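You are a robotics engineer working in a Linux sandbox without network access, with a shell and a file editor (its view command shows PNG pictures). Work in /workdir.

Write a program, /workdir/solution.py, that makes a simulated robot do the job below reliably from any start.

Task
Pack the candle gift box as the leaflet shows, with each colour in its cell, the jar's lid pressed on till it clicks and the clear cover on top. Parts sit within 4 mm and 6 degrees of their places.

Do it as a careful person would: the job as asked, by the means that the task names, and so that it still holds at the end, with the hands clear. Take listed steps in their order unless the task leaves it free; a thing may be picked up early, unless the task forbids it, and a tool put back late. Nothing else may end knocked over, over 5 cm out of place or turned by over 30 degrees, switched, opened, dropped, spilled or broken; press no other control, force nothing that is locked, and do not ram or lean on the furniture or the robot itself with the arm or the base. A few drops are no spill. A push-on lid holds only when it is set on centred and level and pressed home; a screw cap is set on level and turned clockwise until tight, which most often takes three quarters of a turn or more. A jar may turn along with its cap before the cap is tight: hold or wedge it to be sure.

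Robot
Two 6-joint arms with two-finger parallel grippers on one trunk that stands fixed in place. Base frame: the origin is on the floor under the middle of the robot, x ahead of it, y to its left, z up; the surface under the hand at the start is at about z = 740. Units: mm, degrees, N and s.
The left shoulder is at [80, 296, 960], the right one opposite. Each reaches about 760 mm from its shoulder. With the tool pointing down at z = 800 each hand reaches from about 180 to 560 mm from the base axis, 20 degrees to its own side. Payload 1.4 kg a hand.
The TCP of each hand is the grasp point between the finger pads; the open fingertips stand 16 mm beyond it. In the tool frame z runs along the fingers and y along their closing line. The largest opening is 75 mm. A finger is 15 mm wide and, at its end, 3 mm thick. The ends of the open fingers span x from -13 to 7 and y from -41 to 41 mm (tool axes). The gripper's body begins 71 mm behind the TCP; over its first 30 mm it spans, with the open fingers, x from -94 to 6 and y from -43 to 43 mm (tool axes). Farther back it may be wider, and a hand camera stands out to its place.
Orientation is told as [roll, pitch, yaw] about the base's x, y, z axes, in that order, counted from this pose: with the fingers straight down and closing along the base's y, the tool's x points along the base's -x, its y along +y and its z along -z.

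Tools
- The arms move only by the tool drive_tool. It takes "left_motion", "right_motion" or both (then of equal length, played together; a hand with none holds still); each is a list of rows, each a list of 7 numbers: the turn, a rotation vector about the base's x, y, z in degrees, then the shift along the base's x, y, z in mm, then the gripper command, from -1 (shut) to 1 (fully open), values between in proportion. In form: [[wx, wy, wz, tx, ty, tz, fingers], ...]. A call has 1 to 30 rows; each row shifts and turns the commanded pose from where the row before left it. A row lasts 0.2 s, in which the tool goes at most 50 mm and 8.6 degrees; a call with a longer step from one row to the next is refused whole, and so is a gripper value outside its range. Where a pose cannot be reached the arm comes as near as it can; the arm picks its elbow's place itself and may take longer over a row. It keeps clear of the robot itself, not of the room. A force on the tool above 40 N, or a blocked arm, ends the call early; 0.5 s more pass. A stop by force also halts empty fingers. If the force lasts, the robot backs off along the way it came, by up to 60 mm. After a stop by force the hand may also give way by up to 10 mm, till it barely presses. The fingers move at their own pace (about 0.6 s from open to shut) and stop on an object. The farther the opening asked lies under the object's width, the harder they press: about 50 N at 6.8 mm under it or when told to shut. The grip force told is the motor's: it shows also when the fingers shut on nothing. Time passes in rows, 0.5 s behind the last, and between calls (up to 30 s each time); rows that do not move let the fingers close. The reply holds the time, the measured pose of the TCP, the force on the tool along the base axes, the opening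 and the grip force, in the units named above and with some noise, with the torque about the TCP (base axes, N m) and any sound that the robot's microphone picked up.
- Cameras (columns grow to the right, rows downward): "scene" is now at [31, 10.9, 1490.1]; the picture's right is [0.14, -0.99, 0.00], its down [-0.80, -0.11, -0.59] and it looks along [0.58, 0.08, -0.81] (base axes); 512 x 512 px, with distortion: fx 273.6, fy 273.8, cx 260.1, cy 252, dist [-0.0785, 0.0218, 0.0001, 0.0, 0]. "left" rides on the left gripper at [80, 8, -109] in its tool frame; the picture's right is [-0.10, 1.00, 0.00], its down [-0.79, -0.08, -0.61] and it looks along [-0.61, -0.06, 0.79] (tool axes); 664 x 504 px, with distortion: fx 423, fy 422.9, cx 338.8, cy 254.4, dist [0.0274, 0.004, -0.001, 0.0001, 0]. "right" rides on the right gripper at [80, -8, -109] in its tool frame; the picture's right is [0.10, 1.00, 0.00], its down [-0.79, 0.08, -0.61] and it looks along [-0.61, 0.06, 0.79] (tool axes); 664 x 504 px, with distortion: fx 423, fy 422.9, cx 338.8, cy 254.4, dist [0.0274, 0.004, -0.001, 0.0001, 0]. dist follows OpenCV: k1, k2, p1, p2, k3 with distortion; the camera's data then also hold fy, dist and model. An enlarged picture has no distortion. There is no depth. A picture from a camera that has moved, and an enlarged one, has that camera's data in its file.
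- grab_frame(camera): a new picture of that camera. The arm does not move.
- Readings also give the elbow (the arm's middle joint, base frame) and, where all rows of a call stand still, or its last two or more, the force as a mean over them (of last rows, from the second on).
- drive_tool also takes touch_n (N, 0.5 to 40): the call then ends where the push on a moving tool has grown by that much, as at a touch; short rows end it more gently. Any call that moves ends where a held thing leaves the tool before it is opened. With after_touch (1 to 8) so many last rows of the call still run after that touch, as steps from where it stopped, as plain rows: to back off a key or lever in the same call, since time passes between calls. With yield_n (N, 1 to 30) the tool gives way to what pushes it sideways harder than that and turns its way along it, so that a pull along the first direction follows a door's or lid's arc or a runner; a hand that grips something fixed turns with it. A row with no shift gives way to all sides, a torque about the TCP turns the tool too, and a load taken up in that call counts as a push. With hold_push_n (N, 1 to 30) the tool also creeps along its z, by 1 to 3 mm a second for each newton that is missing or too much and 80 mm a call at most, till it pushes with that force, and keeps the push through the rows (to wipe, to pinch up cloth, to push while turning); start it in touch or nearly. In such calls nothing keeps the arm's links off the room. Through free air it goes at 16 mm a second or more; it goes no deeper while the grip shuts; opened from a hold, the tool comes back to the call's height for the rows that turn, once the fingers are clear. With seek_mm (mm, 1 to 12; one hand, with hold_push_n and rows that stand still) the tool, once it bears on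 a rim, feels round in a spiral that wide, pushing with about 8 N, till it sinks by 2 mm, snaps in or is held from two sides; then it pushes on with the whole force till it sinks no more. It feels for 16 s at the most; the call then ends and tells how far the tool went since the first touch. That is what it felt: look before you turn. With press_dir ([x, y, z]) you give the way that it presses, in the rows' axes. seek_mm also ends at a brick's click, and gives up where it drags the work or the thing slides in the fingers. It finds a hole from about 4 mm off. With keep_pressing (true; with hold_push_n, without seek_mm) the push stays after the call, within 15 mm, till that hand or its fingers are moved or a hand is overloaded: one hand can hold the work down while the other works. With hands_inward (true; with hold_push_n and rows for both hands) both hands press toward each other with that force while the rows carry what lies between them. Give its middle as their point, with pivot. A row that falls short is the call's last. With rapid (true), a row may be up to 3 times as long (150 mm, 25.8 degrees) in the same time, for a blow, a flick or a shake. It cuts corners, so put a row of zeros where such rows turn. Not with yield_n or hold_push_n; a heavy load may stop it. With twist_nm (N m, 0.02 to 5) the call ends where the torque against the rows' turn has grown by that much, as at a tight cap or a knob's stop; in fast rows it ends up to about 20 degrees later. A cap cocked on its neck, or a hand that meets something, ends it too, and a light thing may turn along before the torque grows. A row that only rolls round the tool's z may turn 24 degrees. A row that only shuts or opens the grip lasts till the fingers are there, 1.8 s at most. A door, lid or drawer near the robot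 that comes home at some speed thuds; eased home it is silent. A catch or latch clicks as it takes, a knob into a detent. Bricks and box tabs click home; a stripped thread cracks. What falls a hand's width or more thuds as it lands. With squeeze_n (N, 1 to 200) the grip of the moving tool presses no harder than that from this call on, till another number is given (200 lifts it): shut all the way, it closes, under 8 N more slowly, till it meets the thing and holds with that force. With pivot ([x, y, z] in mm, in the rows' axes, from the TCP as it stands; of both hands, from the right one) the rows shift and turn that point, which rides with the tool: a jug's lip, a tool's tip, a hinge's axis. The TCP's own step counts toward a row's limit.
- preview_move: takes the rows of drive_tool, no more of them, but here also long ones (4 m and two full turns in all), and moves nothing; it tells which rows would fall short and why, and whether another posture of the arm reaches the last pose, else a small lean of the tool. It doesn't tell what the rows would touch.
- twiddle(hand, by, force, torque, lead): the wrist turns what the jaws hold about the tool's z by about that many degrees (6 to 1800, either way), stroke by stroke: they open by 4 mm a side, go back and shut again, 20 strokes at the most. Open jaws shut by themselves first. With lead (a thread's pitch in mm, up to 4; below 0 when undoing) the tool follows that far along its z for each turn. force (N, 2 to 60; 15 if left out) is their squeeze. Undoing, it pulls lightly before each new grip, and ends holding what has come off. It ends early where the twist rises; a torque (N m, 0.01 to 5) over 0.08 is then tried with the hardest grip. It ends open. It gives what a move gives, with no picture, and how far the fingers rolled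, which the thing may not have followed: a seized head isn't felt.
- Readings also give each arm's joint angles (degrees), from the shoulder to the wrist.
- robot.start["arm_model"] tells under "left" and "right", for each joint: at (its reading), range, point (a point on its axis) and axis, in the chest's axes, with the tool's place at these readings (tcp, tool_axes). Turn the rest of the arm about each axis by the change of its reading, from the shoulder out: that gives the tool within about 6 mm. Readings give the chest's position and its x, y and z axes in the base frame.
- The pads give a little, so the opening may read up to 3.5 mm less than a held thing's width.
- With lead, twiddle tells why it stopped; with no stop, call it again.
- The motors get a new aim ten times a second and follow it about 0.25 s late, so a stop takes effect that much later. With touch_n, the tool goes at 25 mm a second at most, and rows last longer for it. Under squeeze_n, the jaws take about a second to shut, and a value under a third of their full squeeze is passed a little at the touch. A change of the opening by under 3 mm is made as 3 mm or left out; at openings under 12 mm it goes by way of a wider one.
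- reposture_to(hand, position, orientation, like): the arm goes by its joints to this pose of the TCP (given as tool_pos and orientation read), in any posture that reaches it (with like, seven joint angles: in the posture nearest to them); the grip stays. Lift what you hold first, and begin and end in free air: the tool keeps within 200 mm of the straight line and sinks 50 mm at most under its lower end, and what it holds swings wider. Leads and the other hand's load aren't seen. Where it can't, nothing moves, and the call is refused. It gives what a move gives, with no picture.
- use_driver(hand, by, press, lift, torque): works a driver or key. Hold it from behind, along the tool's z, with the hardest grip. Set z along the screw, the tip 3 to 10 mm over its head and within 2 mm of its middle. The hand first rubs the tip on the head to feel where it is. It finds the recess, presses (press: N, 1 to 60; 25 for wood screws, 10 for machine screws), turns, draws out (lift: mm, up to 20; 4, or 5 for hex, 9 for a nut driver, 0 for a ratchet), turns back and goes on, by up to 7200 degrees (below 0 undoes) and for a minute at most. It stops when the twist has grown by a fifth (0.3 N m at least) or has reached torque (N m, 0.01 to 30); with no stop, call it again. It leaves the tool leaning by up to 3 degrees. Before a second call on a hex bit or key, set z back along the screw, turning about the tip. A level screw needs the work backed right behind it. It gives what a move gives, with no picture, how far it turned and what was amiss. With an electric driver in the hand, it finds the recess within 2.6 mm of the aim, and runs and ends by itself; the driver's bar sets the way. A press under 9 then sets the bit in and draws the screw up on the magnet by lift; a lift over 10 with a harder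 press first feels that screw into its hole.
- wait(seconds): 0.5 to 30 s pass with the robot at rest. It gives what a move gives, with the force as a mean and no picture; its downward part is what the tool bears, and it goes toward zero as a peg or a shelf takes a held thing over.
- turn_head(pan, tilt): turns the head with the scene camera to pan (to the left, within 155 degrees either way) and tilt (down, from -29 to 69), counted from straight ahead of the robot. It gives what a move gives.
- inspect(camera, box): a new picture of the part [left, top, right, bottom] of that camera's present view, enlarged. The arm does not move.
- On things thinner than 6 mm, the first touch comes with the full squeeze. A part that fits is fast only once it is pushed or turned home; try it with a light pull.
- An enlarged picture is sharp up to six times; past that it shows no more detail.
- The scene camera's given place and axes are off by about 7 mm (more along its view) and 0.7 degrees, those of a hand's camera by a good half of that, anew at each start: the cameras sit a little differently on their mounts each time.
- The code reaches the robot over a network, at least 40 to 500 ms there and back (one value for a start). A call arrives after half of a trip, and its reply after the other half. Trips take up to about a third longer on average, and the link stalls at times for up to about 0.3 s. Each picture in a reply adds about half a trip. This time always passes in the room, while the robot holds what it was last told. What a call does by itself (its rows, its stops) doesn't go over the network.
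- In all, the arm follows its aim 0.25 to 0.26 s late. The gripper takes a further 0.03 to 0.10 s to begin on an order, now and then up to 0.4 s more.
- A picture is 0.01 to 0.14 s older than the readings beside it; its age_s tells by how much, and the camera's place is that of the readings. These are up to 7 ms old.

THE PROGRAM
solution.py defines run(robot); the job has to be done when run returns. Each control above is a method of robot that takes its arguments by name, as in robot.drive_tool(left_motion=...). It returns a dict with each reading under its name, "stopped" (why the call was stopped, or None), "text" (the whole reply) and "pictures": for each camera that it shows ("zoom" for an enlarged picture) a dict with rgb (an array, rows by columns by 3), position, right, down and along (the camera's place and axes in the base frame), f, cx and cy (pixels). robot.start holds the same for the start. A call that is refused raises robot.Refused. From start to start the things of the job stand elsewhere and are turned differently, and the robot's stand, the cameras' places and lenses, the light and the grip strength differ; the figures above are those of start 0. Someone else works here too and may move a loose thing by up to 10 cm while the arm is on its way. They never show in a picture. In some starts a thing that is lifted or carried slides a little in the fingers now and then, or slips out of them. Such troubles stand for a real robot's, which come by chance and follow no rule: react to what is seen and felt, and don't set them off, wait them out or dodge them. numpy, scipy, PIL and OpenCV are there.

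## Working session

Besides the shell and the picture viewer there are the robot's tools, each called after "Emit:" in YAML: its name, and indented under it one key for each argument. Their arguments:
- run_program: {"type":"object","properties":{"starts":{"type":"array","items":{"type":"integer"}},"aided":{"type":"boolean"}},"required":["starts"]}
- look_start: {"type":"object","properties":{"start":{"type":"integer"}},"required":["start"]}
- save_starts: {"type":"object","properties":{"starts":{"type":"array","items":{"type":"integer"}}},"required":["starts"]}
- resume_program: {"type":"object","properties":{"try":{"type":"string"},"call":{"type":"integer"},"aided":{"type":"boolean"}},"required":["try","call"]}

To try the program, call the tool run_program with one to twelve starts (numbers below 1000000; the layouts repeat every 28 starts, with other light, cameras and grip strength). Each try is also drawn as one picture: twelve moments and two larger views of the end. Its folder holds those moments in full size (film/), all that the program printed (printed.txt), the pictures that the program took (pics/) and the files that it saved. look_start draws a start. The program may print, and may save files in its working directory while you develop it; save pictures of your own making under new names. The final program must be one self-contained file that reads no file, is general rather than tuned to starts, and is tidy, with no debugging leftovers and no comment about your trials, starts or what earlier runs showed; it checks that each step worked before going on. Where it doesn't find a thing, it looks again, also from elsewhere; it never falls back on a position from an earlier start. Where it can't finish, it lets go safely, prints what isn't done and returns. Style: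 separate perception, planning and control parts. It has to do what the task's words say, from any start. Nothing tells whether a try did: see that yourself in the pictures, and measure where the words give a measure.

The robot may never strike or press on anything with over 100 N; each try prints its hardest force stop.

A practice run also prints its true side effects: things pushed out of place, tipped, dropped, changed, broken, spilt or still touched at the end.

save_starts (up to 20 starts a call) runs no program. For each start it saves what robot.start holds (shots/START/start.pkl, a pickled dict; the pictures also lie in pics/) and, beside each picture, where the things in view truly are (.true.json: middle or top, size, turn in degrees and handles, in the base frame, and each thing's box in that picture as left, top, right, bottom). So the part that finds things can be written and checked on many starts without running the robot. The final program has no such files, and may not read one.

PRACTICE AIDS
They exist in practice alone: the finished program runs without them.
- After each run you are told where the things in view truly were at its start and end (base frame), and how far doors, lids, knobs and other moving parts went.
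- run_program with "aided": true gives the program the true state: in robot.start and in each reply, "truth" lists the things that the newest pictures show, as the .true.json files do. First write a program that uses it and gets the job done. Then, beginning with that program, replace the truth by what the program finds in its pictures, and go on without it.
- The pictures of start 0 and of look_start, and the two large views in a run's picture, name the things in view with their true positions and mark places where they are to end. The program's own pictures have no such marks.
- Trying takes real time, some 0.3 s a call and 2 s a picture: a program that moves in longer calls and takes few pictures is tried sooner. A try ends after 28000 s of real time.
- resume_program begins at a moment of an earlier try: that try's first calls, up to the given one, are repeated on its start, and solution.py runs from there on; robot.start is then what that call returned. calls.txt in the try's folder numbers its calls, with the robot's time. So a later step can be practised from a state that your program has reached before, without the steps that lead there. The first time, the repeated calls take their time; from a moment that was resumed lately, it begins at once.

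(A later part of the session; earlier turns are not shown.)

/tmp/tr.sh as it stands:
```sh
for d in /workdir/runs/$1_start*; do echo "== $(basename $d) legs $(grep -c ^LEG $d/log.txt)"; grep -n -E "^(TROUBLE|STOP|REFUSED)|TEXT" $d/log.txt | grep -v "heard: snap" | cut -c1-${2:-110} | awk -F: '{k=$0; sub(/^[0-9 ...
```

Emit:
run_program:
  starts: [20,21,22,23,24,25,26,27,33,39,41,42]

```text
start 20: the program ran to its end; ended at 1204 s after 767 calls; force stops 0; side effects: none; picture: runs/027_start20/film.png
truly, at the start (base frame, mm): short card divider middle [533.0, 295.0, 766.0], turned 0.0 degrees; short card divider middle [533.0, 262.0, 766.0], turned 0.0 degrees; long card divider middle [533.0, 229.0, 766.0], turned 0.0 degrees; long card divider middle [533.0, 196.0, 766.0], turned 0.0 degrees; pink tulip gift candle middle [378.0, 94.0, 776.0], turned 41.0 degrees; pink tulip gift candle middle [357.0, -322.0, 776.0], turned 125.0 degrees; green tulip gift candle middle [566.0, -261.0, 776.0], turned -49.0 degrees; green tulip gift candle middle [717.0, -239.0, 760.0], turned -75.0 degrees; orange tulip gift candle middle [384.0, -151.0, 776.0], turned -158.0 degrees; orange tulip gift candle middle [326.0, -29.0, 767.0], turned 67.0 degrees; blue tulip gift candle middle [433.0, -406.0, 760.0], turned -175.0 degrees; blue tulip gift candle middle [524.0, -88.0, 776.0], turned 13.0 degrees; white jar candle middle [493.0, -185.0, 773.0], turned 165.0 degrees; clear box cover middle [645.0, 542.0, 791.0], turned -66.0 degrees; wooden jar lid middle [485.0, -267.0, 757.0], turned 94.0 degrees
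truly, at the end (base frame, mm): short card divider middle [559.0, 66.0, 771.0], turned -90.0 degrees; short card divider middle [497.0, 66.0, 771.0], turned -90.0 degrees; long card divider middle [528.0, 36.0, 771.0], turned 0.0 degrees; long card divider middle [528.0, 95.0, 771.0], turned 0.0 degrees; pink tulip gift candle middle [591.0, 10.0, 781.0], turned 30.0 degrees; pink tulip gift candle middle [467.0, 124.0, 781.0], turned -150.0 degrees; green tulip gift candle middle [591.0, 66.0, 781.0], turned -30.0 degrees; green tulip gift candle middle [467.0, 66.0, 781.0], turned -29.0 degrees; orange tulip gift candle middle [467.0, 10.0, 781.0], turned -150.0 degrees; orange tulip gift candle middle [589.0, 124.0, 781.0], turned 90.0 degrees; blue tulip gift candle middle [529.0, 10.0, 781.0], turned 30.0 degrees; blue tulip gift candle middle [529.0, 123.0, 781.0], turned 30.0 degrees; white jar candle middle [528.0, 68.0, 778.0], turned -165.0 degrees; clear box cover middle [645.0, 542.0, 791.0], turned -66.0 degrees; wooden jar lid middle [528.0, 68.0, 804.0], turned 144.0 degrees
Stopped: the part for the next place cannot be found or reached.
Not in place: cover

start 21: the program ran to its end; ended at 906 s after 496 calls; force stops 0; side effects: none; picture: runs/027_start21/film.png
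truly, at the start (base frame, mm): short card divider middle [483.0, 345.0, 766.0], turned 0.0 degrees; short card divider middle [483.0, 312.0, 766.0], turned 0.0 degrees; long card divider middle [483.0, 279.0, 766.0], turned 0.0 degrees; long card divider middle [483.0, 246.0, 766.0], turned 0.0 degrees; pink tulip gift candle middle [338.0, 142.0, 776.0], turned -126.0 degrees; pink tulip gift candle middle [518.0, -111.0, 776.0], turned -90.0 degrees; green tulip gift candle middle [326.0, -269.0, 776.0], turned -153.0 degrees; green tulip gift candle middle [457.0, -22.0, 776.0], turned -10.0 degrees; orange tulip gift candle middle [389.0, -38.0, 776.0], turned 103.0 degrees; orange tulip gift candle middle [439.0, -107.0, 776.0], turned -100.0 degrees; blue tulip gift candle middle [579.0, -260.0, 776.0], turned 112.0 degrees; blue tulip gift candle middle [279.0, -79.0, 767.0], turned 64.0 degrees; white jar candle middle [280.0, -168.0, 769.0], turned -77.0 degrees; clear box cover middle [517.0, 506.0, 793.0], turned 87.0 degrees; wooden jar lid middle [400.0, -283.0, 757.0], turned -10.0 degrees; shallow pink gift box middle [483.0, 115.0, 768.0], turned -90.0 degrees
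truly, at the end (base frame, mm): short card divider middle [451.0, 115.0, 771.0], turned -90.0 degrees; short card divider middle [513.0, 115.0, 771.0], turned -90.0 degrees; long card divider middle [482.0, 86.0, 771.0], turned 0.0 degrees; long card divider middle [482.0, 144.0, 771.0], turned 0.0 degrees; pink tulip gift candle middle [544.0, 56.0, 781.0], turned -91.0 degrees; pink tulip gift candle middle [421.0, 174.0, 781.0], turned -90.0 degrees; green tulip gift candle middle [420.0, 115.0, 781.0], turned -149.0 degrees; green tulip gift candle middle [543.0, 115.0, 781.0], turned -31.0 degrees; orange tulip gift candle middle [545.0, 173.0, 781.0], turned 90.0 degrees; orange tulip gift candle middle [420.0, 57.0, 781.0], turned -90.0 degrees; blue tulip gift candle middle [484.0, 56.0, 781.0], turned 150.0 degrees; blue tulip gift candle middle [482.0, 172.0, 781.0], turned 89.0 degrees; white jar candle middle [484.0, 115.0, 778.0], turned -37.0 degrees; clear box cover middle [483.0, 114.0, 799.0], turned -90.0 degrees; wooden jar lid middle [484.0, 115.0, 804.0], turned 31.0 degrees
The gift box is packed.

start 22: the program ran to its end; ended at 32 s after 32 calls; force stops 0; side effects: none; picture: runs/027_start22/film.png
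truly, at the start (base frame, mm): short card divider middle [433.0, 345.0, 766.0], turned 0.0 degrees; short card divider middle [433.0, 312.0, 766.0], turned 0.0 degrees; long card divider middle [433.0, 279.0, 766.0], turned 0.0 degrees; long card divider middle [433.0, 246.0, 766.0], turned 0.0 degrees; pink tulip gift candle middle [266.0, 26.0, 776.0], turned 39.0 degrees; pink tulip gift candle middle [471.0, -215.0, 776.0], turned -81.0 degrees; green tulip gift candle middle [388.0, -35.0, 776.0], turned -90.0 degrees; green tulip gift candle middle [224.0, -194.0, 767.0], turned -6.0 degrees; orange tulip gift candle middle [322.0, -286.0, 776.0], turned 70.0 degrees; orange tulip gift candle middle [291.0, 112.0, 776.0], turned -162.0 degrees; blue tulip gift candle middle [255.0, -69.0, 776.0], turned -104.0 degrees; blue tulip gift candle middle [468.0, -35.0, 776.0], turned -90.0 degrees; white jar candle middle [313.0, -184.0, 773.0], turned 153.0 degrees; clear box cover middle [419.0, 572.0, 794.0], turned 82.0 degrees; wooden jar lid middle [404.0, -290.0, 757.0], turned 21.0 degrees; gift box board middle [398.0, 140.0, 751.0], turned -90.0 degrees
truly, at the end (base frame, mm): short card divider middle [433.0, 345.0, 766.0], turned 0.0 degrees; short card divider middle [433.0, 312.0, 766.0], turned 0.0 degrees; long card divider middle [433.0, 279.0, 766.0], turned 0.0 degrees; long card divider middle [433.0, 246.0, 766.0], turned 0.0 degrees; pink tulip gift candle middle [266.0, 26.0, 776.0], turned 39.0 degrees; pink tulip gift candle middle [471.0, -215.0, 776.0], turned -81.0 degrees; green tulip gift candle middle [388.0, -35.0, 776.0], turned -90.0 degrees; green tulip gift candle middle [224.0, -194.0, 767.0], turned -6.0 degrees; orange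 tulip gift candle middle [322.0, -286.0, 776.0], turned 70.0 degrees; orange tulip gift candle middle [291.0, 112.0, 776.0], turned -162.0 degrees; blue tulip gift candle middle [255.0, -69.0, 776.0], turned -104.0 degrees; blue tulip gift candle middle [468.0, -35.0, 776.0], turned -90.0 degrees; white jar candle middle [313.0, -184.0, 773.0], turned 153.0 degrees; clear box cover middle [419.0, 572.0, 794.0], turned 82.0 degrees; wooden jar lid middle [404.0, -290.0, 757.0], turned 21.0 degrees
Nothing is packed: the leaflet's colours cannot be found.

start 23: the program ran to its end; ended at 849 s after 464 calls; force stops 0; side effects: none; picture: runs/027_start23/film.png
truly, at the start (base frame, mm): short card divider middle [433.0, 195.0, 766.0], turned 0.0 degrees; short card divider middle [433.0, 162.0, 766.0], turned 0.0 degrees; long card divider middle [433.0, 129.0, 766.0], turned 0.0 degrees; long card divider middle [433.0, 96.0, 766.0], turned 0.0 degrees; pink tulip gift candle middle [344.0, -189.0, 776.0], turned -10.0 degrees; pink tulip gift candle middle [439.0, -212.0, 776.0], turned 61.0 degrees; green tulip gift candle middle [273.0, 134.0, 776.0], turned 27.0 degrees; green tulip gift candle middle [375.0, -323.0, 776.0], turned 136.0 degrees; orange tulip gift candle middle [283.0, -423.0, 776.0], turned -160.0 degrees; orange tulip gift candle middle [525.0, -417.0, 776.0], turned -144.0 degrees; blue tulip gift candle middle [292.0, -347.0, 776.0], turned -117.0 degrees; blue tulip gift candle middle [451.0, -403.0, 776.0], turned -3.0 degrees; white jar candle middle [227.0, -220.0, 768.0], turned -171.0 degrees; clear box cover middle [369.0, 397.0, 794.0], turned 78.0 degrees; wooden jar lid middle [388.0, -410.0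, 757.0], turned 90.0 degrees; shallow pink gift box middle [433.0, -35.0, 768.0], turned -90.0 degrees
truly, at the end (base frame, mm): short card divider middle [464.0, -36.0, 771.0], turned -90.0 degrees; short card divider middle [402.0, -36.0, 771.0], turned -90.0 degrees; long card divider middle [433.0, -65.0, 771.0], turned 0.0 degrees; long card divider middle [433.0, -6.0, 771.0], turned 0.0 degrees; pink tulip gift candle middle [372.0, 26.0, 781.0], turned 32.0 degrees; pink tulip gift candle middle [497.0, -92.0, 781.0], turned 90.0 degrees; green tulip gift candle middle [371.0, -35.0, 781.0], turned -29.0 degrees; green tulip gift candle middle [495.0, -36.0, 781.0], turned -150.0 degrees; orange tulip gift candle middle [371.0, -92.0, 781.0], turned -30.0 degrees; orange tulip gift candle middle [496.0, 24.0, 781.0], turned -90.0 degrees; blue tulip gift candle middle [433.0, -93.0, 781.0], turned -151.0 degrees; blue tulip gift candle middle [434.0, 23.0, 781.0], turned 91.0 degrees; white jar candle middle [434.0, -35.0, 778.0], turned -122.0 degrees; clear box cover middle [434.0, -34.0, 799.0], turned -90.0 degrees; wooden jar lid middle [434.0, -35.0, 804.0], turned 120.0 degrees
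The gift box is packed.

start 24: the program ran to its end; ended at 804 s after 490 calls; force stops 0; side effects: none; picture: runs/027_start24/film.png
truly, at the start (base frame, mm): short card divider middle [483.0, 195.0, 766.0], turned 0.0 degrees; short card divider middle [483.0, 162.0, 766.0], turned 0.0 degrees; long card divider middle [483.0, 129.0, 766.0], turned 0.0 degrees; long card divider middle [483.0, 96.0, 766.0], turned 0.0 degrees; pink tulip gift candle middle [555.0, -407.0, 776.0], turned 88.0 degrees; pink tulip gift candle middle [340.0, -417.0, 776.0], turned -63.0 degrees; green tulip gift candle middle [329.0, -349.0, 776.0], turned 2.0 degrees; green tulip gift candle middle [323.0, -186.0, 776.0], turned 59.0 degrees; orange tulip gift candle middle [518.0, -337.0, 776.0], turned -90.0 degrees; orange tulip gift candle middle [401.0, -185.0, 776.0], turned -44.0 degrees; blue tulip gift candle middle [306.0, -84.0, 776.0], turned 155.0 degrees; blue tulip gift candle middle [441.0, -362.0, 776.0], turned -140.0 degrees; white jar candle middle [438.0, -261.0, 773.0], turned -90.0 degrees; clear box cover middle [439.0, 415.0, 794.0], turned -96.0 degrees; wooden jar lid middle [429.0, -446.0, 757.0], turned 142.0 degrees; shallow pink gift box middle [483.0, -35.0, 768.0], turned -90.0 degrees
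truly, at the end (base frame, mm): short card divider middle [514.0, -36.0, 771.0], turned -89.0 degrees; short card divider middle [452.0, -36.0, 771.0], turned -89.0 degrees; long card divider middle [484.0, -66.0, 771.0], turned 0.0 degrees; long card divider middle [483.0, -7.0, 771.0], turned 0.0 degrees; pink tulip gift candle middle [547.0, -93.0, 781.0], turned 151.0 degrees; pink tulip gift candle middle [422.0, 22.0, 781.0], turned 30.0 degrees; green tulip gift candle middle [543.0, -36.0, 781.0], turned 90.0 degrees; green tulip gift candle middle [421.0, -38.0, 781.0], turned 150.0 degrees; orange tulip gift candle middle [424.0, -92.0, 781.0], turned -30.0 degrees; orange tulip gift candle middle [546.0, 24.0, 781.0], turned -29.0 degrees; blue tulip gift candle middle [486.0, -92.0, 781.0], turned 151.0 degrees; blue tulip gift candle middle [483.0, 24.0, 781.0], turned -90.0 degrees; white jar candle middle [484.0, -36.0, 778.0], turned -38.0 degrees; clear box cover middle [485.0, -36.0, 799.0], turned 91.0 degrees; wooden jar lid middle [484.0, -36.0, 804.0], turned -164.0 degrees
The gift box is packed.

start 25: the program ran to its end; ended at 851 s after 485 calls; force stops 0; side effects: none; picture: runs/027_start25/film.png
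truly, at the start (base frame, mm): short card divider middle [533.0, 245.0, 766.0], turned 0.0 degrees; short card divider middle [533.0, 212.0, 766.0], turned 0.0 degrees; long card divider middle [533.0, 179.0, 766.0], turned 0.0 degrees; long card divider middle [533.0, 146.0, 766.0], turned 0.0 degrees; pink tulip gift candle middle [498.0, -197.0, 776.0], turned -83.0 degrees; pink tulip gift candle middle [328.0, -172.0, 767.0], turned -101.0 degrees; green tulip gift candle middle [574.0, -135.0, 776.0], turned 159.0 degrees; green tulip gift candle middle [559.0, -294.0, 776.0], turned 140.0 degrees; orange tulip gift candle middle [358.0, -35.0, 776.0], turned 24.0 degrees; orange tulip gift candle middle [408.0, -211.0, 776.0], turned -90.0 degrees; blue tulip gift candle middle [529.0, -366.0, 776.0], turned -107.0 degrees; blue tulip gift candle middle [420.0, -357.0, 776.0], turned -149.0 degrees; white jar candle middle [332.0, -322.0, 769.0], turned 60.0 degrees; clear box cover middle [557.0, 419.0, 794.0], turned 163.0 degrees; wooden jar lid middle [576.0, -218.0, 757.0], turned 167.0 degrees
truly, at the end (base frame, mm): short card divider middle [501.0, 14.0, 771.0], turned -90.0 degrees; short card divider middle [563.0, 14.0, 771.0], turned -90.0 degrees; long card divider middle [532.0, -15.0, 771.0], turned 0.0 degrees; long card divider middle [532.0, 43.0, 771.0], turned 0.0 degrees; pink tulip gift candle middle [595.0, -45.0, 781.0], turned -30.0 degrees; pink tulip gift candle middle [472.0, 72.0, 781.0], turned -91.0 degrees; green tulip gift candle middle [595.0, 13.0, 781.0], turned -150.0 degrees; green tulip gift candle middle [471.0, 15.0, 781.0], turned -149.0 degrees; orange tulip gift candle middle [595.0, 72.0, 781.0], turned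 31.0 degrees; orange tulip gift candle middle [471.0, -42.0, 781.0], turned -30.0 degrees; blue tulip gift candle middle [532.0, -45.0, 781.0], turned -29.0 degrees; blue tulip gift candle middle [533.0, 73.0, 781.0], turned -90.0 degrees; white jar candle middle [534.0, 15.0, 778.0], turned 39.0 degrees; clear box cover middle [532.0, 13.0, 799.0], turned 90.0 degrees; wooden jar lid middle [534.0, 15.0, 804.0], turned -142.0 degrees
The gift box is packed.

start 26: the program ran to its end; ended at 1255 s after 803 calls; force stops 0; side effects: none; picture: runs/027_start26/film.png
truly, at the start (base frame, mm): short card divider middle [583.0, 295.0, 766.0], turned 0.0 degrees; short card divider middle [583.0, 262.0, 766.0], turned 0.0 degrees; long card divider middle [583.0, 229.0, 766.0], turned 0.0 degrees; long card divider middle [583.0, 196.0, 766.0], turned 0.0 degrees; pink tulip gift candle middle [376.0, -222.0, 767.0], turned 147.0 degrees; pink tulip gift candle middle [458.0, -84.0, 776.0], turned -164.0 degrees; green tulip gift candle middle [528.0, -408.0, 760.0], turned -18.0 degrees; green tulip gift candle middle [477.0, -167.0, 776.0], turned -102.0 degrees; orange tulip gift candle middle [556.0, -196.0, 776.0], turned 176.0 degrees; orange tulip gift candle middle [377.0, -110.0, 767.0], turned 165.0 degrees; blue tulip gift candle middle [552.0, -132.0, 776.0], turned -88.0 degrees; blue tulip gift candle middle [627.0, -310.0, 776.0], turned 54.0 degrees; white jar candle middle [374.0, -19.0, 768.0], turned 86.0 degrees; clear box cover middle [521.0, 463.0, 794.0], turned 110.0 degrees; wooden jar lid middle [430.0, -302.0, 757.0], turned -155.0 degrees
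truly, at the end (base frame, mm): short card divider middle [516.0, 70.0, 771.0], turned -89.0 degrees; short card divider middle [578.0, 71.0, 771.0], turned -89.0 degrees; long card divider middle [548.0, 41.0, 771.0], turned 1.0 degrees; long card divider middle [547.0, 100.0, 771.0], turned 1.0 degrees; pink tulip gift candle middle [610.0, 13.0, 781.0], turned 151.0 degrees; pink tulip gift candle middle [484.0, 126.0, 781.0], turned -150.0 degrees; green tulip gift candle middle [486.0, 70.0, 781.0], turned 91.0 degrees; green tulip gift candle middle [611.0, 72.0, 781.0], turned 91.0 degrees; orange tulip gift candle middle [487.0, 12.0, 781.0], turned -148.0 degrees; orange tulip gift candle middle [609.0, 129.0, 781.0], turned 151.0 degrees; blue tulip gift candle middle [548.0, 128.0, 781.0], turned -89.0 degrees; blue tulip gift candle middle [549.0, 12.0, 781.0], turned 91.0 degrees; white jar candle middle [548.0, 71.0, 778.0], turned 37.0 degrees; clear box cover middle [521.0, 463.0, 794.0], turned 110.0 degrees; wooden jar lid middle [548.0, 71.0, 804.0], turned -123.0 degrees
Stopped: the part for the next place cannot be found or reached.
Not in place: cover

start 27: the program ran to its end; ended at 844 s after 468 calls; force stops 0; side effects: none; picture: runs/027_start27/film.png
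truly, at the start (base frame, mm): short card divider middle [483.0, 345.0, 766.0], turned 0.0 degrees; short card divider middle [483.0, 312.0, 766.0], turned 0.0 degrees; long card divider middle [483.0, 279.0, 766.0], turned 0.0 degrees; long card divider middle [483.0, 246.0, 766.0], turned 0.0 degrees; pink tulip gift candle middle [337.0, 25.0, 776.0], turned -146.0 degrees; pink tulip gift candle middle [491.0, -162.0, 776.0], turned -63.0 degrees; green tulip gift candle middle [405.0, -201.0, 776.0], turned -21.0 degrees; green tulip gift candle middle [278.0, -44.0, 767.0], turned -180.0 degrees; orange tulip gift candle middle [348.0, -272.0, 776.0], turned -7.0 degrees; blue tulip gift candle middle [310.0, -191.0, 776.0], turned 26.0 degrees; blue tulip gift candle middle [518.0, -35.0, 776.0], turned -90.0 degrees; white jar candle middle [363.0, -77.0, 773.0], turned 46.0 degrees; clear box cover middle [545.0, 515.0, 793.0], turned 92.0 degrees; wooden jar lid middle [445.0, -309.0, 754.0], turned 158.0 degrees; shallow pink gift box middle [483.0, 115.0, 768.0], turned -90.0 degrees; gift box board middle [448.0, 140.0, 751.0], turned -90.0 degrees
truly, at the end (base frame, mm): short card divider middle [452.0, 116.0, 771.0], turned -90.0 degrees; short card divider middle [514.0, 116.0, 771.0], turned -90.0 degrees; long card divider middle [483.0, 87.0, 771.0], turned 0.0 degrees; long card divider middle [483.0, 146.0, 771.0], turned 0.0 degrees; pink tulip gift candle middle [545.0, 56.0, 781.0], turned -150.0 degrees; pink tulip gift candle middle [421.0, 173.0, 781.0], turned -29.0 degrees; green tulip gift candle middle [422.0, 116.0, 781.0], turned 30.0 degrees; green tulip gift candle middle [543.0, 116.0, 781.0], turned -150.0 degrees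; orange tulip gift candle middle [545.0, 175.0, 781.0], turned 28.0 degrees; orange tulip gift candle middle [421.0, 59.0, 781.0], turned 150.0 degrees; blue tulip gift candle middle [483.0, 173.0, 781.0], turned 30.0 degrees; blue tulip gift candle middle [482.0, 59.0, 781.0], turned -90.0 degrees; white jar candle middle [483.0, 115.0, 778.0], turned 46.0 degrees; clear box cover middle [484.0, 114.0, 799.0], turned -90.0 degrees; wooden jar lid middle [483.0, 115.0, 804.0], turned -41.0 degrees
The gift box is packed.

start 33: the program ran to its end; ended at 897 s after 497 calls; force stops 0; side effects: none; picture: runs/027_start33/film.png
truly, at the start (base frame, mm): short card divider middle [433.0, 295.0, 766.0], turned 0.0 degrees; short card divider middle [433.0, 262.0, 766.0], turned 0.0 degrees; long card divider middle [433.0, 229.0, 766.0], turned 0.0 degrees; long card divider middle [433.0, 196.0, 766.0], turned 0.0 degrees; pink tulip gift candle middle [256.0, 20.0, 776.0], turned -33.0 degrees; pink tulip gift candle middle [433.0, -251.0, 776.0], turned 87.0 degrees; green tulip gift candle middle [371.0, -77.0, 776.0], turned 167.0 degrees; green tulip gift candle middle [294.0, -404.0, 759.0], turned 7.0 degrees; orange tulip gift candle middle [469.0, -405.0, 759.0], turned -159.0 degrees; orange tulip gift candle middle [226.0, -112.0, 767.0], turned -14.0 degrees; blue tulip gift candle middle [319.0, -203.0, 776.0], turned -139.0 degrees; blue tulip gift candle middle [509.0, -284.0, 776.0], turned -69.0 degrees; white jar candle middle [460.0, -115.0, 773.0], turned -62.0 degrees; clear box cover middle [358.0, 432.0, 794.0], turned 169.0 degrees; wooden jar lid middle [228.0, -202.0, 749.0], turned 112.0 degrees; gift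 box board middle [398.0, 90.0, 751.0], turned -90.0 degrees
truly, at the end (base frame, mm): short card divider middle [400.0, 65.0, 771.0], turned -90.0 degrees; short card divider middle [462.0, 65.0, 771.0], turned -90.0 degrees; long card divider middle [431.0, 36.0, 771.0], turned 0.0 degrees; long card divider middle [431.0, 94.0, 771.0], turned 0.0 degrees; pink tulip gift candle middle [370.0, 122.0, 781.0], turned -30.0 degrees; pink tulip gift candle middle [492.0, 6.0, 781.0], turned 150.0 degrees; green tulip gift candle middle [492.0, 63.0, 781.0], turned 149.0 degrees; green tulip gift candle middle [370.0, 65.0, 781.0], turned 150.0 degrees; orange tulip gift candle middle [369.0, 8.0, 781.0], turned 29.0 degrees; orange tulip gift candle middle [496.0, 123.0, 781.0], turned -150.0 degrees; blue tulip gift candle middle [431.0, 7.0, 781.0], turned -150.0 degrees; blue tulip gift candle middle [431.0, 121.0, 781.0], turned -30.0 degrees; white jar candle middle [431.0, 65.0, 778.0], turned -42.0 degrees; clear box cover middle [432.0, 64.0, 799.0], turned 90.0 degrees; wooden jar lid middle [431.0, 65.0, 804.0], turned -117.0 degrees
The gift box is packed.

start 39: the program ran to its end; ended at 1159 s after 625 calls; force stops 0; side effects: none; picture: runs/027_start39/film.png
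truly, at the start (base frame, mm): short card divider middle [533.0, 295.0, 766.0], turned 0.0 degrees; short card divider middle [533.0, 262.0, 766.0], turned 0.0 degrees; long card divider middle [533.0, 229.0, 766.0], turned 0.0 degrees; long card divider middle [533.0, 196.0, 766.0], turned 0.0 degrees; pink tulip gift candle middle [391.0, -124.0, 776.0], turned -121.0 degrees; pink tulip gift candle middle [568.0, -161.0, 776.0], turned -90.0 degrees; green tulip gift candle middle [440.0, -321.0, 776.0], turned -42.0 degrees; green tulip gift candle middle [448.0, -238.0, 776.0], turned -164.0 degrees; orange tulip gift candle middle [568.0, -237.0, 776.0], turned -90.0 degrees; blue tulip gift candle middle [363.0, -241.0, 776.0], turned 43.0 degrees; blue tulip gift candle middle [554.0, -94.0, 776.0], turned 168.0 degrees; white jar candle middle [473.0, -141.0, 773.0], turned 149.0 degrees; clear box cover middle [542.0, 453.0, 794.0], turned 60.0 degrees; wooden jar lid middle [657.0, -273.0, 754.0], turned 47.0 degrees; shallow pink gift box middle [533.0, 65.0, 768.0], turned -90.0 degrees; gift box board middle [498.0, 90.0, 751.0], turned -90.0 degrees
truly, at the end (base frame, mm): short card divider middle [500.0, 65.0, 771.0], turned -90.0 degrees; short card divider middle [562.0, 65.0, 771.0], turned -90.0 degrees; long card divider middle [531.0, 36.0, 771.0], turned 0.0 degrees; long card divider middle [531.0, 94.0, 771.0], turned 0.0 degrees; pink tulip gift candle middle [591.0, 8.0, 781.0], turned -91.0 degrees; pink tulip gift candle middle [470.0, 124.0, 781.0], turned -30.0 degrees; green tulip gift candle middle [471.0, 65.0, 781.0], turned 30.0 degrees; green tulip gift candle middle [595.0, 65.0, 781.0], turned -150.0 degrees; orange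 tulip gift candle middle [593.0, 120.0, 781.0], turned -30.0 degrees; orange tulip gift candle middle [470.0, 7.0, 781.0], turned -30.0 degrees; blue tulip gift candle middle [530.0, 124.0, 781.0], turned 29.0 degrees; blue tulip gift candle middle [533.0, 8.0, 781.0], turned -149.0 degrees; white jar candle middle [534.0, 65.0, 778.0], turned 178.0 degrees; clear box cover middle [532.0, 64.0, 799.0], turned -90.0 degrees; wooden jar lid middle [534.0, 65.0, 804.0], turned 95.0 degrees
The gift box is packed.

start 41: the program ran to its end; ended at 958 s after 533 calls; force stops 0; side effects: none; picture: runs/027_start41/film.png
truly, at the start (base frame, mm): short card divider middle [483.0, 345.0, 766.0], turned 0.0 degrees; short card divider middle [483.0, 312.0, 766.0], turned 0.0 degrees; long card divider middle [483.0, 279.0, 766.0], turned 0.0 degrees; long card divider middle [483.0, 246.0, 766.0], turned 0.0 degrees; pink tulip gift candle middle [335.0, -67.0, 776.0], turned -17.0 degrees; pink tulip gift candle middle [440.0, -57.0, 776.0], turned 86.0 degrees; green tulip gift candle middle [664.0, -214.0, 759.0], turned -90.0 degrees; green tulip gift candle middle [526.0, -198.0, 776.0], turned 125.0 degrees; orange tulip gift candle middle [514.0, -365.0, 759.0], turned 150.0 degrees; orange tulip gift candle middle [321.0, 100.0, 776.0], turned 9.0 degrees; blue tulip gift candle middle [329.0, -143.0, 776.0], turned -35.0 degrees; blue tulip gift candle middle [518.0, -35.0, 776.0], turned -90.0 degrees; white jar candle middle [315.0, -239.0, 773.0], turned -102.0 degrees; clear box cover middle [416.0, 512.0, 794.0], turned 136.0 degrees; wooden jar lid middle [443.0, -306.0, 755.0], turned -45.0 degrees
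truly, at the end (base frame, mm): short card divider middle [450.0, 116.0, 771.0], turned -90.0 degrees; short card divider middle [512.0, 116.0, 771.0], turned -90.0 degrees; long card divider middle [481.0, 86.0, 771.0], turned 0.0 degrees; long card divider middle [482.0, 145.0, 771.0], turned 0.0 degrees; pink tulip gift candle middle [420.0, 172.0, 781.0], turned -31.0 degrees; pink tulip gift candle middle [543.0, 57.0, 781.0], turned 89.0 degrees; green tulip gift candle middle [419.0, 117.0, 781.0], turned -91.0 degrees; green tulip gift candle middle [544.0, 116.0, 781.0], turned 150.0 degrees; orange tulip gift candle middle [420.0, 59.0, 781.0], turned -90.0 degrees; orange tulip gift candle middle [544.0, 172.0, 781.0], turned 30.0 degrees; blue tulip gift candle middle [479.0, 173.0, 781.0], turned -30.0 degrees; blue tulip gift candle middle [481.0, 57.0, 781.0], turned -90.0 degrees; white jar candle middle [480.0, 115.0, 778.0], turned -82.0 degrees; clear box cover middle [482.0, 115.0, 799.0], turned 90.0 degrees; wooden jar lid middle [480.0, 115.0, 804.0], turned 132.0 degrees
The gift box is packed.

start 42: the program ran to its end; ended at 1100 s after 606 calls; force stops 0; side effects: none; picture: runs/027_start42/film.png
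truly, at the start (base frame, mm): short card divider middle [483.0, 145.0, 766.0], turned 0.0 degrees; short card divider middle [483.0, 112.0, 766.0], turned 0.0 degrees; long card divider middle [483.0, 79.0, 766.0], turned 0.0 degrees; long card divider middle [483.0, 46.0, 766.0], turned 0.0 degrees; pink tulip gift candle middle [446.0, -559.0, 759.0], turned -2.0 degrees; pink tulip gift candle middle [396.0, -410.0, 776.0], turned 6.0 degrees; green tulip gift candle middle [330.0, -313.0, 776.0], turned 18.0 degrees; green tulip gift candle middle [302.0, -148.0, 776.0], turned -56.0 degrees; orange tulip gift candle middle [360.0, -485.0, 776.0], turned 156.0 degrees; orange tulip gift candle middle [274.0, -419.0, 767.0], turned -20.0 degrees; blue tulip gift candle middle [492.0, -241.0, 776.0], turned -170.0 degrees; white jar candle middle [333.0, -54.0, 773.0], turned 164.0 degrees; clear box cover middle [474.0, 352.0, 794.0], turned -178.0 degrees; wooden jar lid middle [512.0, -419.0, 757.0], turned -67.0 degrees; shallow pink gift box middle [483.0, -85.0, 768.0], turned -90.0 degrees; gift box board middle [448.0, -60.0, 751.0], turned -90.0 degrees
truly, at the end (base frame, mm): short card divider middle [523.0, -100.0, 771.0], turned -92.0 degrees; short card divider middle [461.0, -97.0, 771.0], turned -92.0 degrees; long card divider middle [493.0, -69.0, 771.0], turned -2.0 degrees; long card divider middle [492.0, -128.0, 771.0], turned -2.0 degrees; pink tulip gift candle middle [435.0, -36.0, 781.0], turned 150.0 degrees; pink tulip gift candle middle [554.0, -157.0, 781.0], turned 87.0 degrees; green tulip gift candle middle [430.0, -96.0, 781.0], turned 28.0 degrees; green tulip gift candle middle [556.0, -99.0, 781.0], turned -92.0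 degrees; orange tulip gift candle middle [557.0, -42.0, 781.0], turned -92.0 degrees; orange tulip gift candle middle [430.0, -152.0, 781.0], turned -32.0 degrees; blue tulip gift candle middle [496.0, -39.0, 781.0], turned 147.0 degrees; blue tulip gift candle middle [491.0, -156.0, 781.0], turned 148.0 degrees; white jar candle middle [493.0, -97.0, 778.0], turned 162.0 degrees; clear box cover middle [493.0, -99.0, 799.0], turned 88.0 degrees; wooden jar lid middle [493.0, -97.0, 804.0], turned -30.0 degrees
The gift box is packed.
```

```bash
cd /workdir; wc -l src/*.py; bash /tmp/tr.sh 027 200 12
```

```text
   101 src/close.py
   228 src/ctl.py
    42 src/devlog.py
   234 src/job.py
   162 src/kin.py
   256 src/models.py
    28 src/p2.py
    24 src/p3.py
    27 src/p4.py
    79 src/p5.py
   106 src/p6.py
   114 src/p7.py
    16 src/p8.py
    21 src/p9.py
   315 src/plan.py
    37 src/probelib.py
   460 src/scene.py
   128 src/track.py
   273 src/vis.py
   365 src/work.py
  3016 total
== 027_start20 legs 19
429:TROUBLE the blue tulip is not where it was
663:TROUBLE the part for the next place cannot be found or reached
     x11
== 027_start21 legs 15
165:TROUBLE the long divider does not go into its place
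== 027_start22 legs 0
3:TROUBLE the leaflet's colours cannot be found
== 027_start23 legs 17
314:TROUBLE the orange tulip is not where it was
== 027_start24 legs 16
163:TROUBLE the long divider cannot be made out in the hand
291:TROUBLE the lid is not where it was
== 027_start25 legs 16
== 027_start26 legs 19
370:TROUBLE the green tulip is not where it was
693:TROUBLE the part for the next place cannot be found or reached
     x11
== 027_start27 legs 16
== 027_start33 legs 19
== 027_start39 legs 18
316:STOP None ['right hand out of reach, approached as far as the arm can: row 22 (row 22: joint 4 at its end (1 is at the shoulder); short by 10.0 mm and 1.0 degrees)'] [-23.96 -22.07  79.76  63.62  
317:TROUBLE the right hand was stopped: out of reach
355:TROUBLE the lid does not go into its place
     x2
561:STOP stopped in row 7 (left hand): the held thing left the tool; the commanded pose is now the measured one [] [ 63.72  60.06  49.41  30.81 109.32  25.92]
562:TROUBLE the left hand was stopped: stopped in row 7 (left hand): the held thing left the tool; the commanded pose is now the measured one
563:TROUBLE the blue tulip slipped out
== 027_start41 legs 20
== 027_start42 legs 20
103:TROUBLE the short divider does not go into its place
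513:STOP stopped in row 6 (right hand): the held thing left the tool; the commanded pose is now the measured one [] [  5.76  33.35  89.82  39.74  80.12 -22.64]
514:TROUBLE the right hand was stopped: stopped in row 6 (right hand): the held thing left the tool; the commanded pose is now the measured one
515:TROUBLE the blue tulip slipped out
523:TROUBLE the blue tulip is not where it was
```

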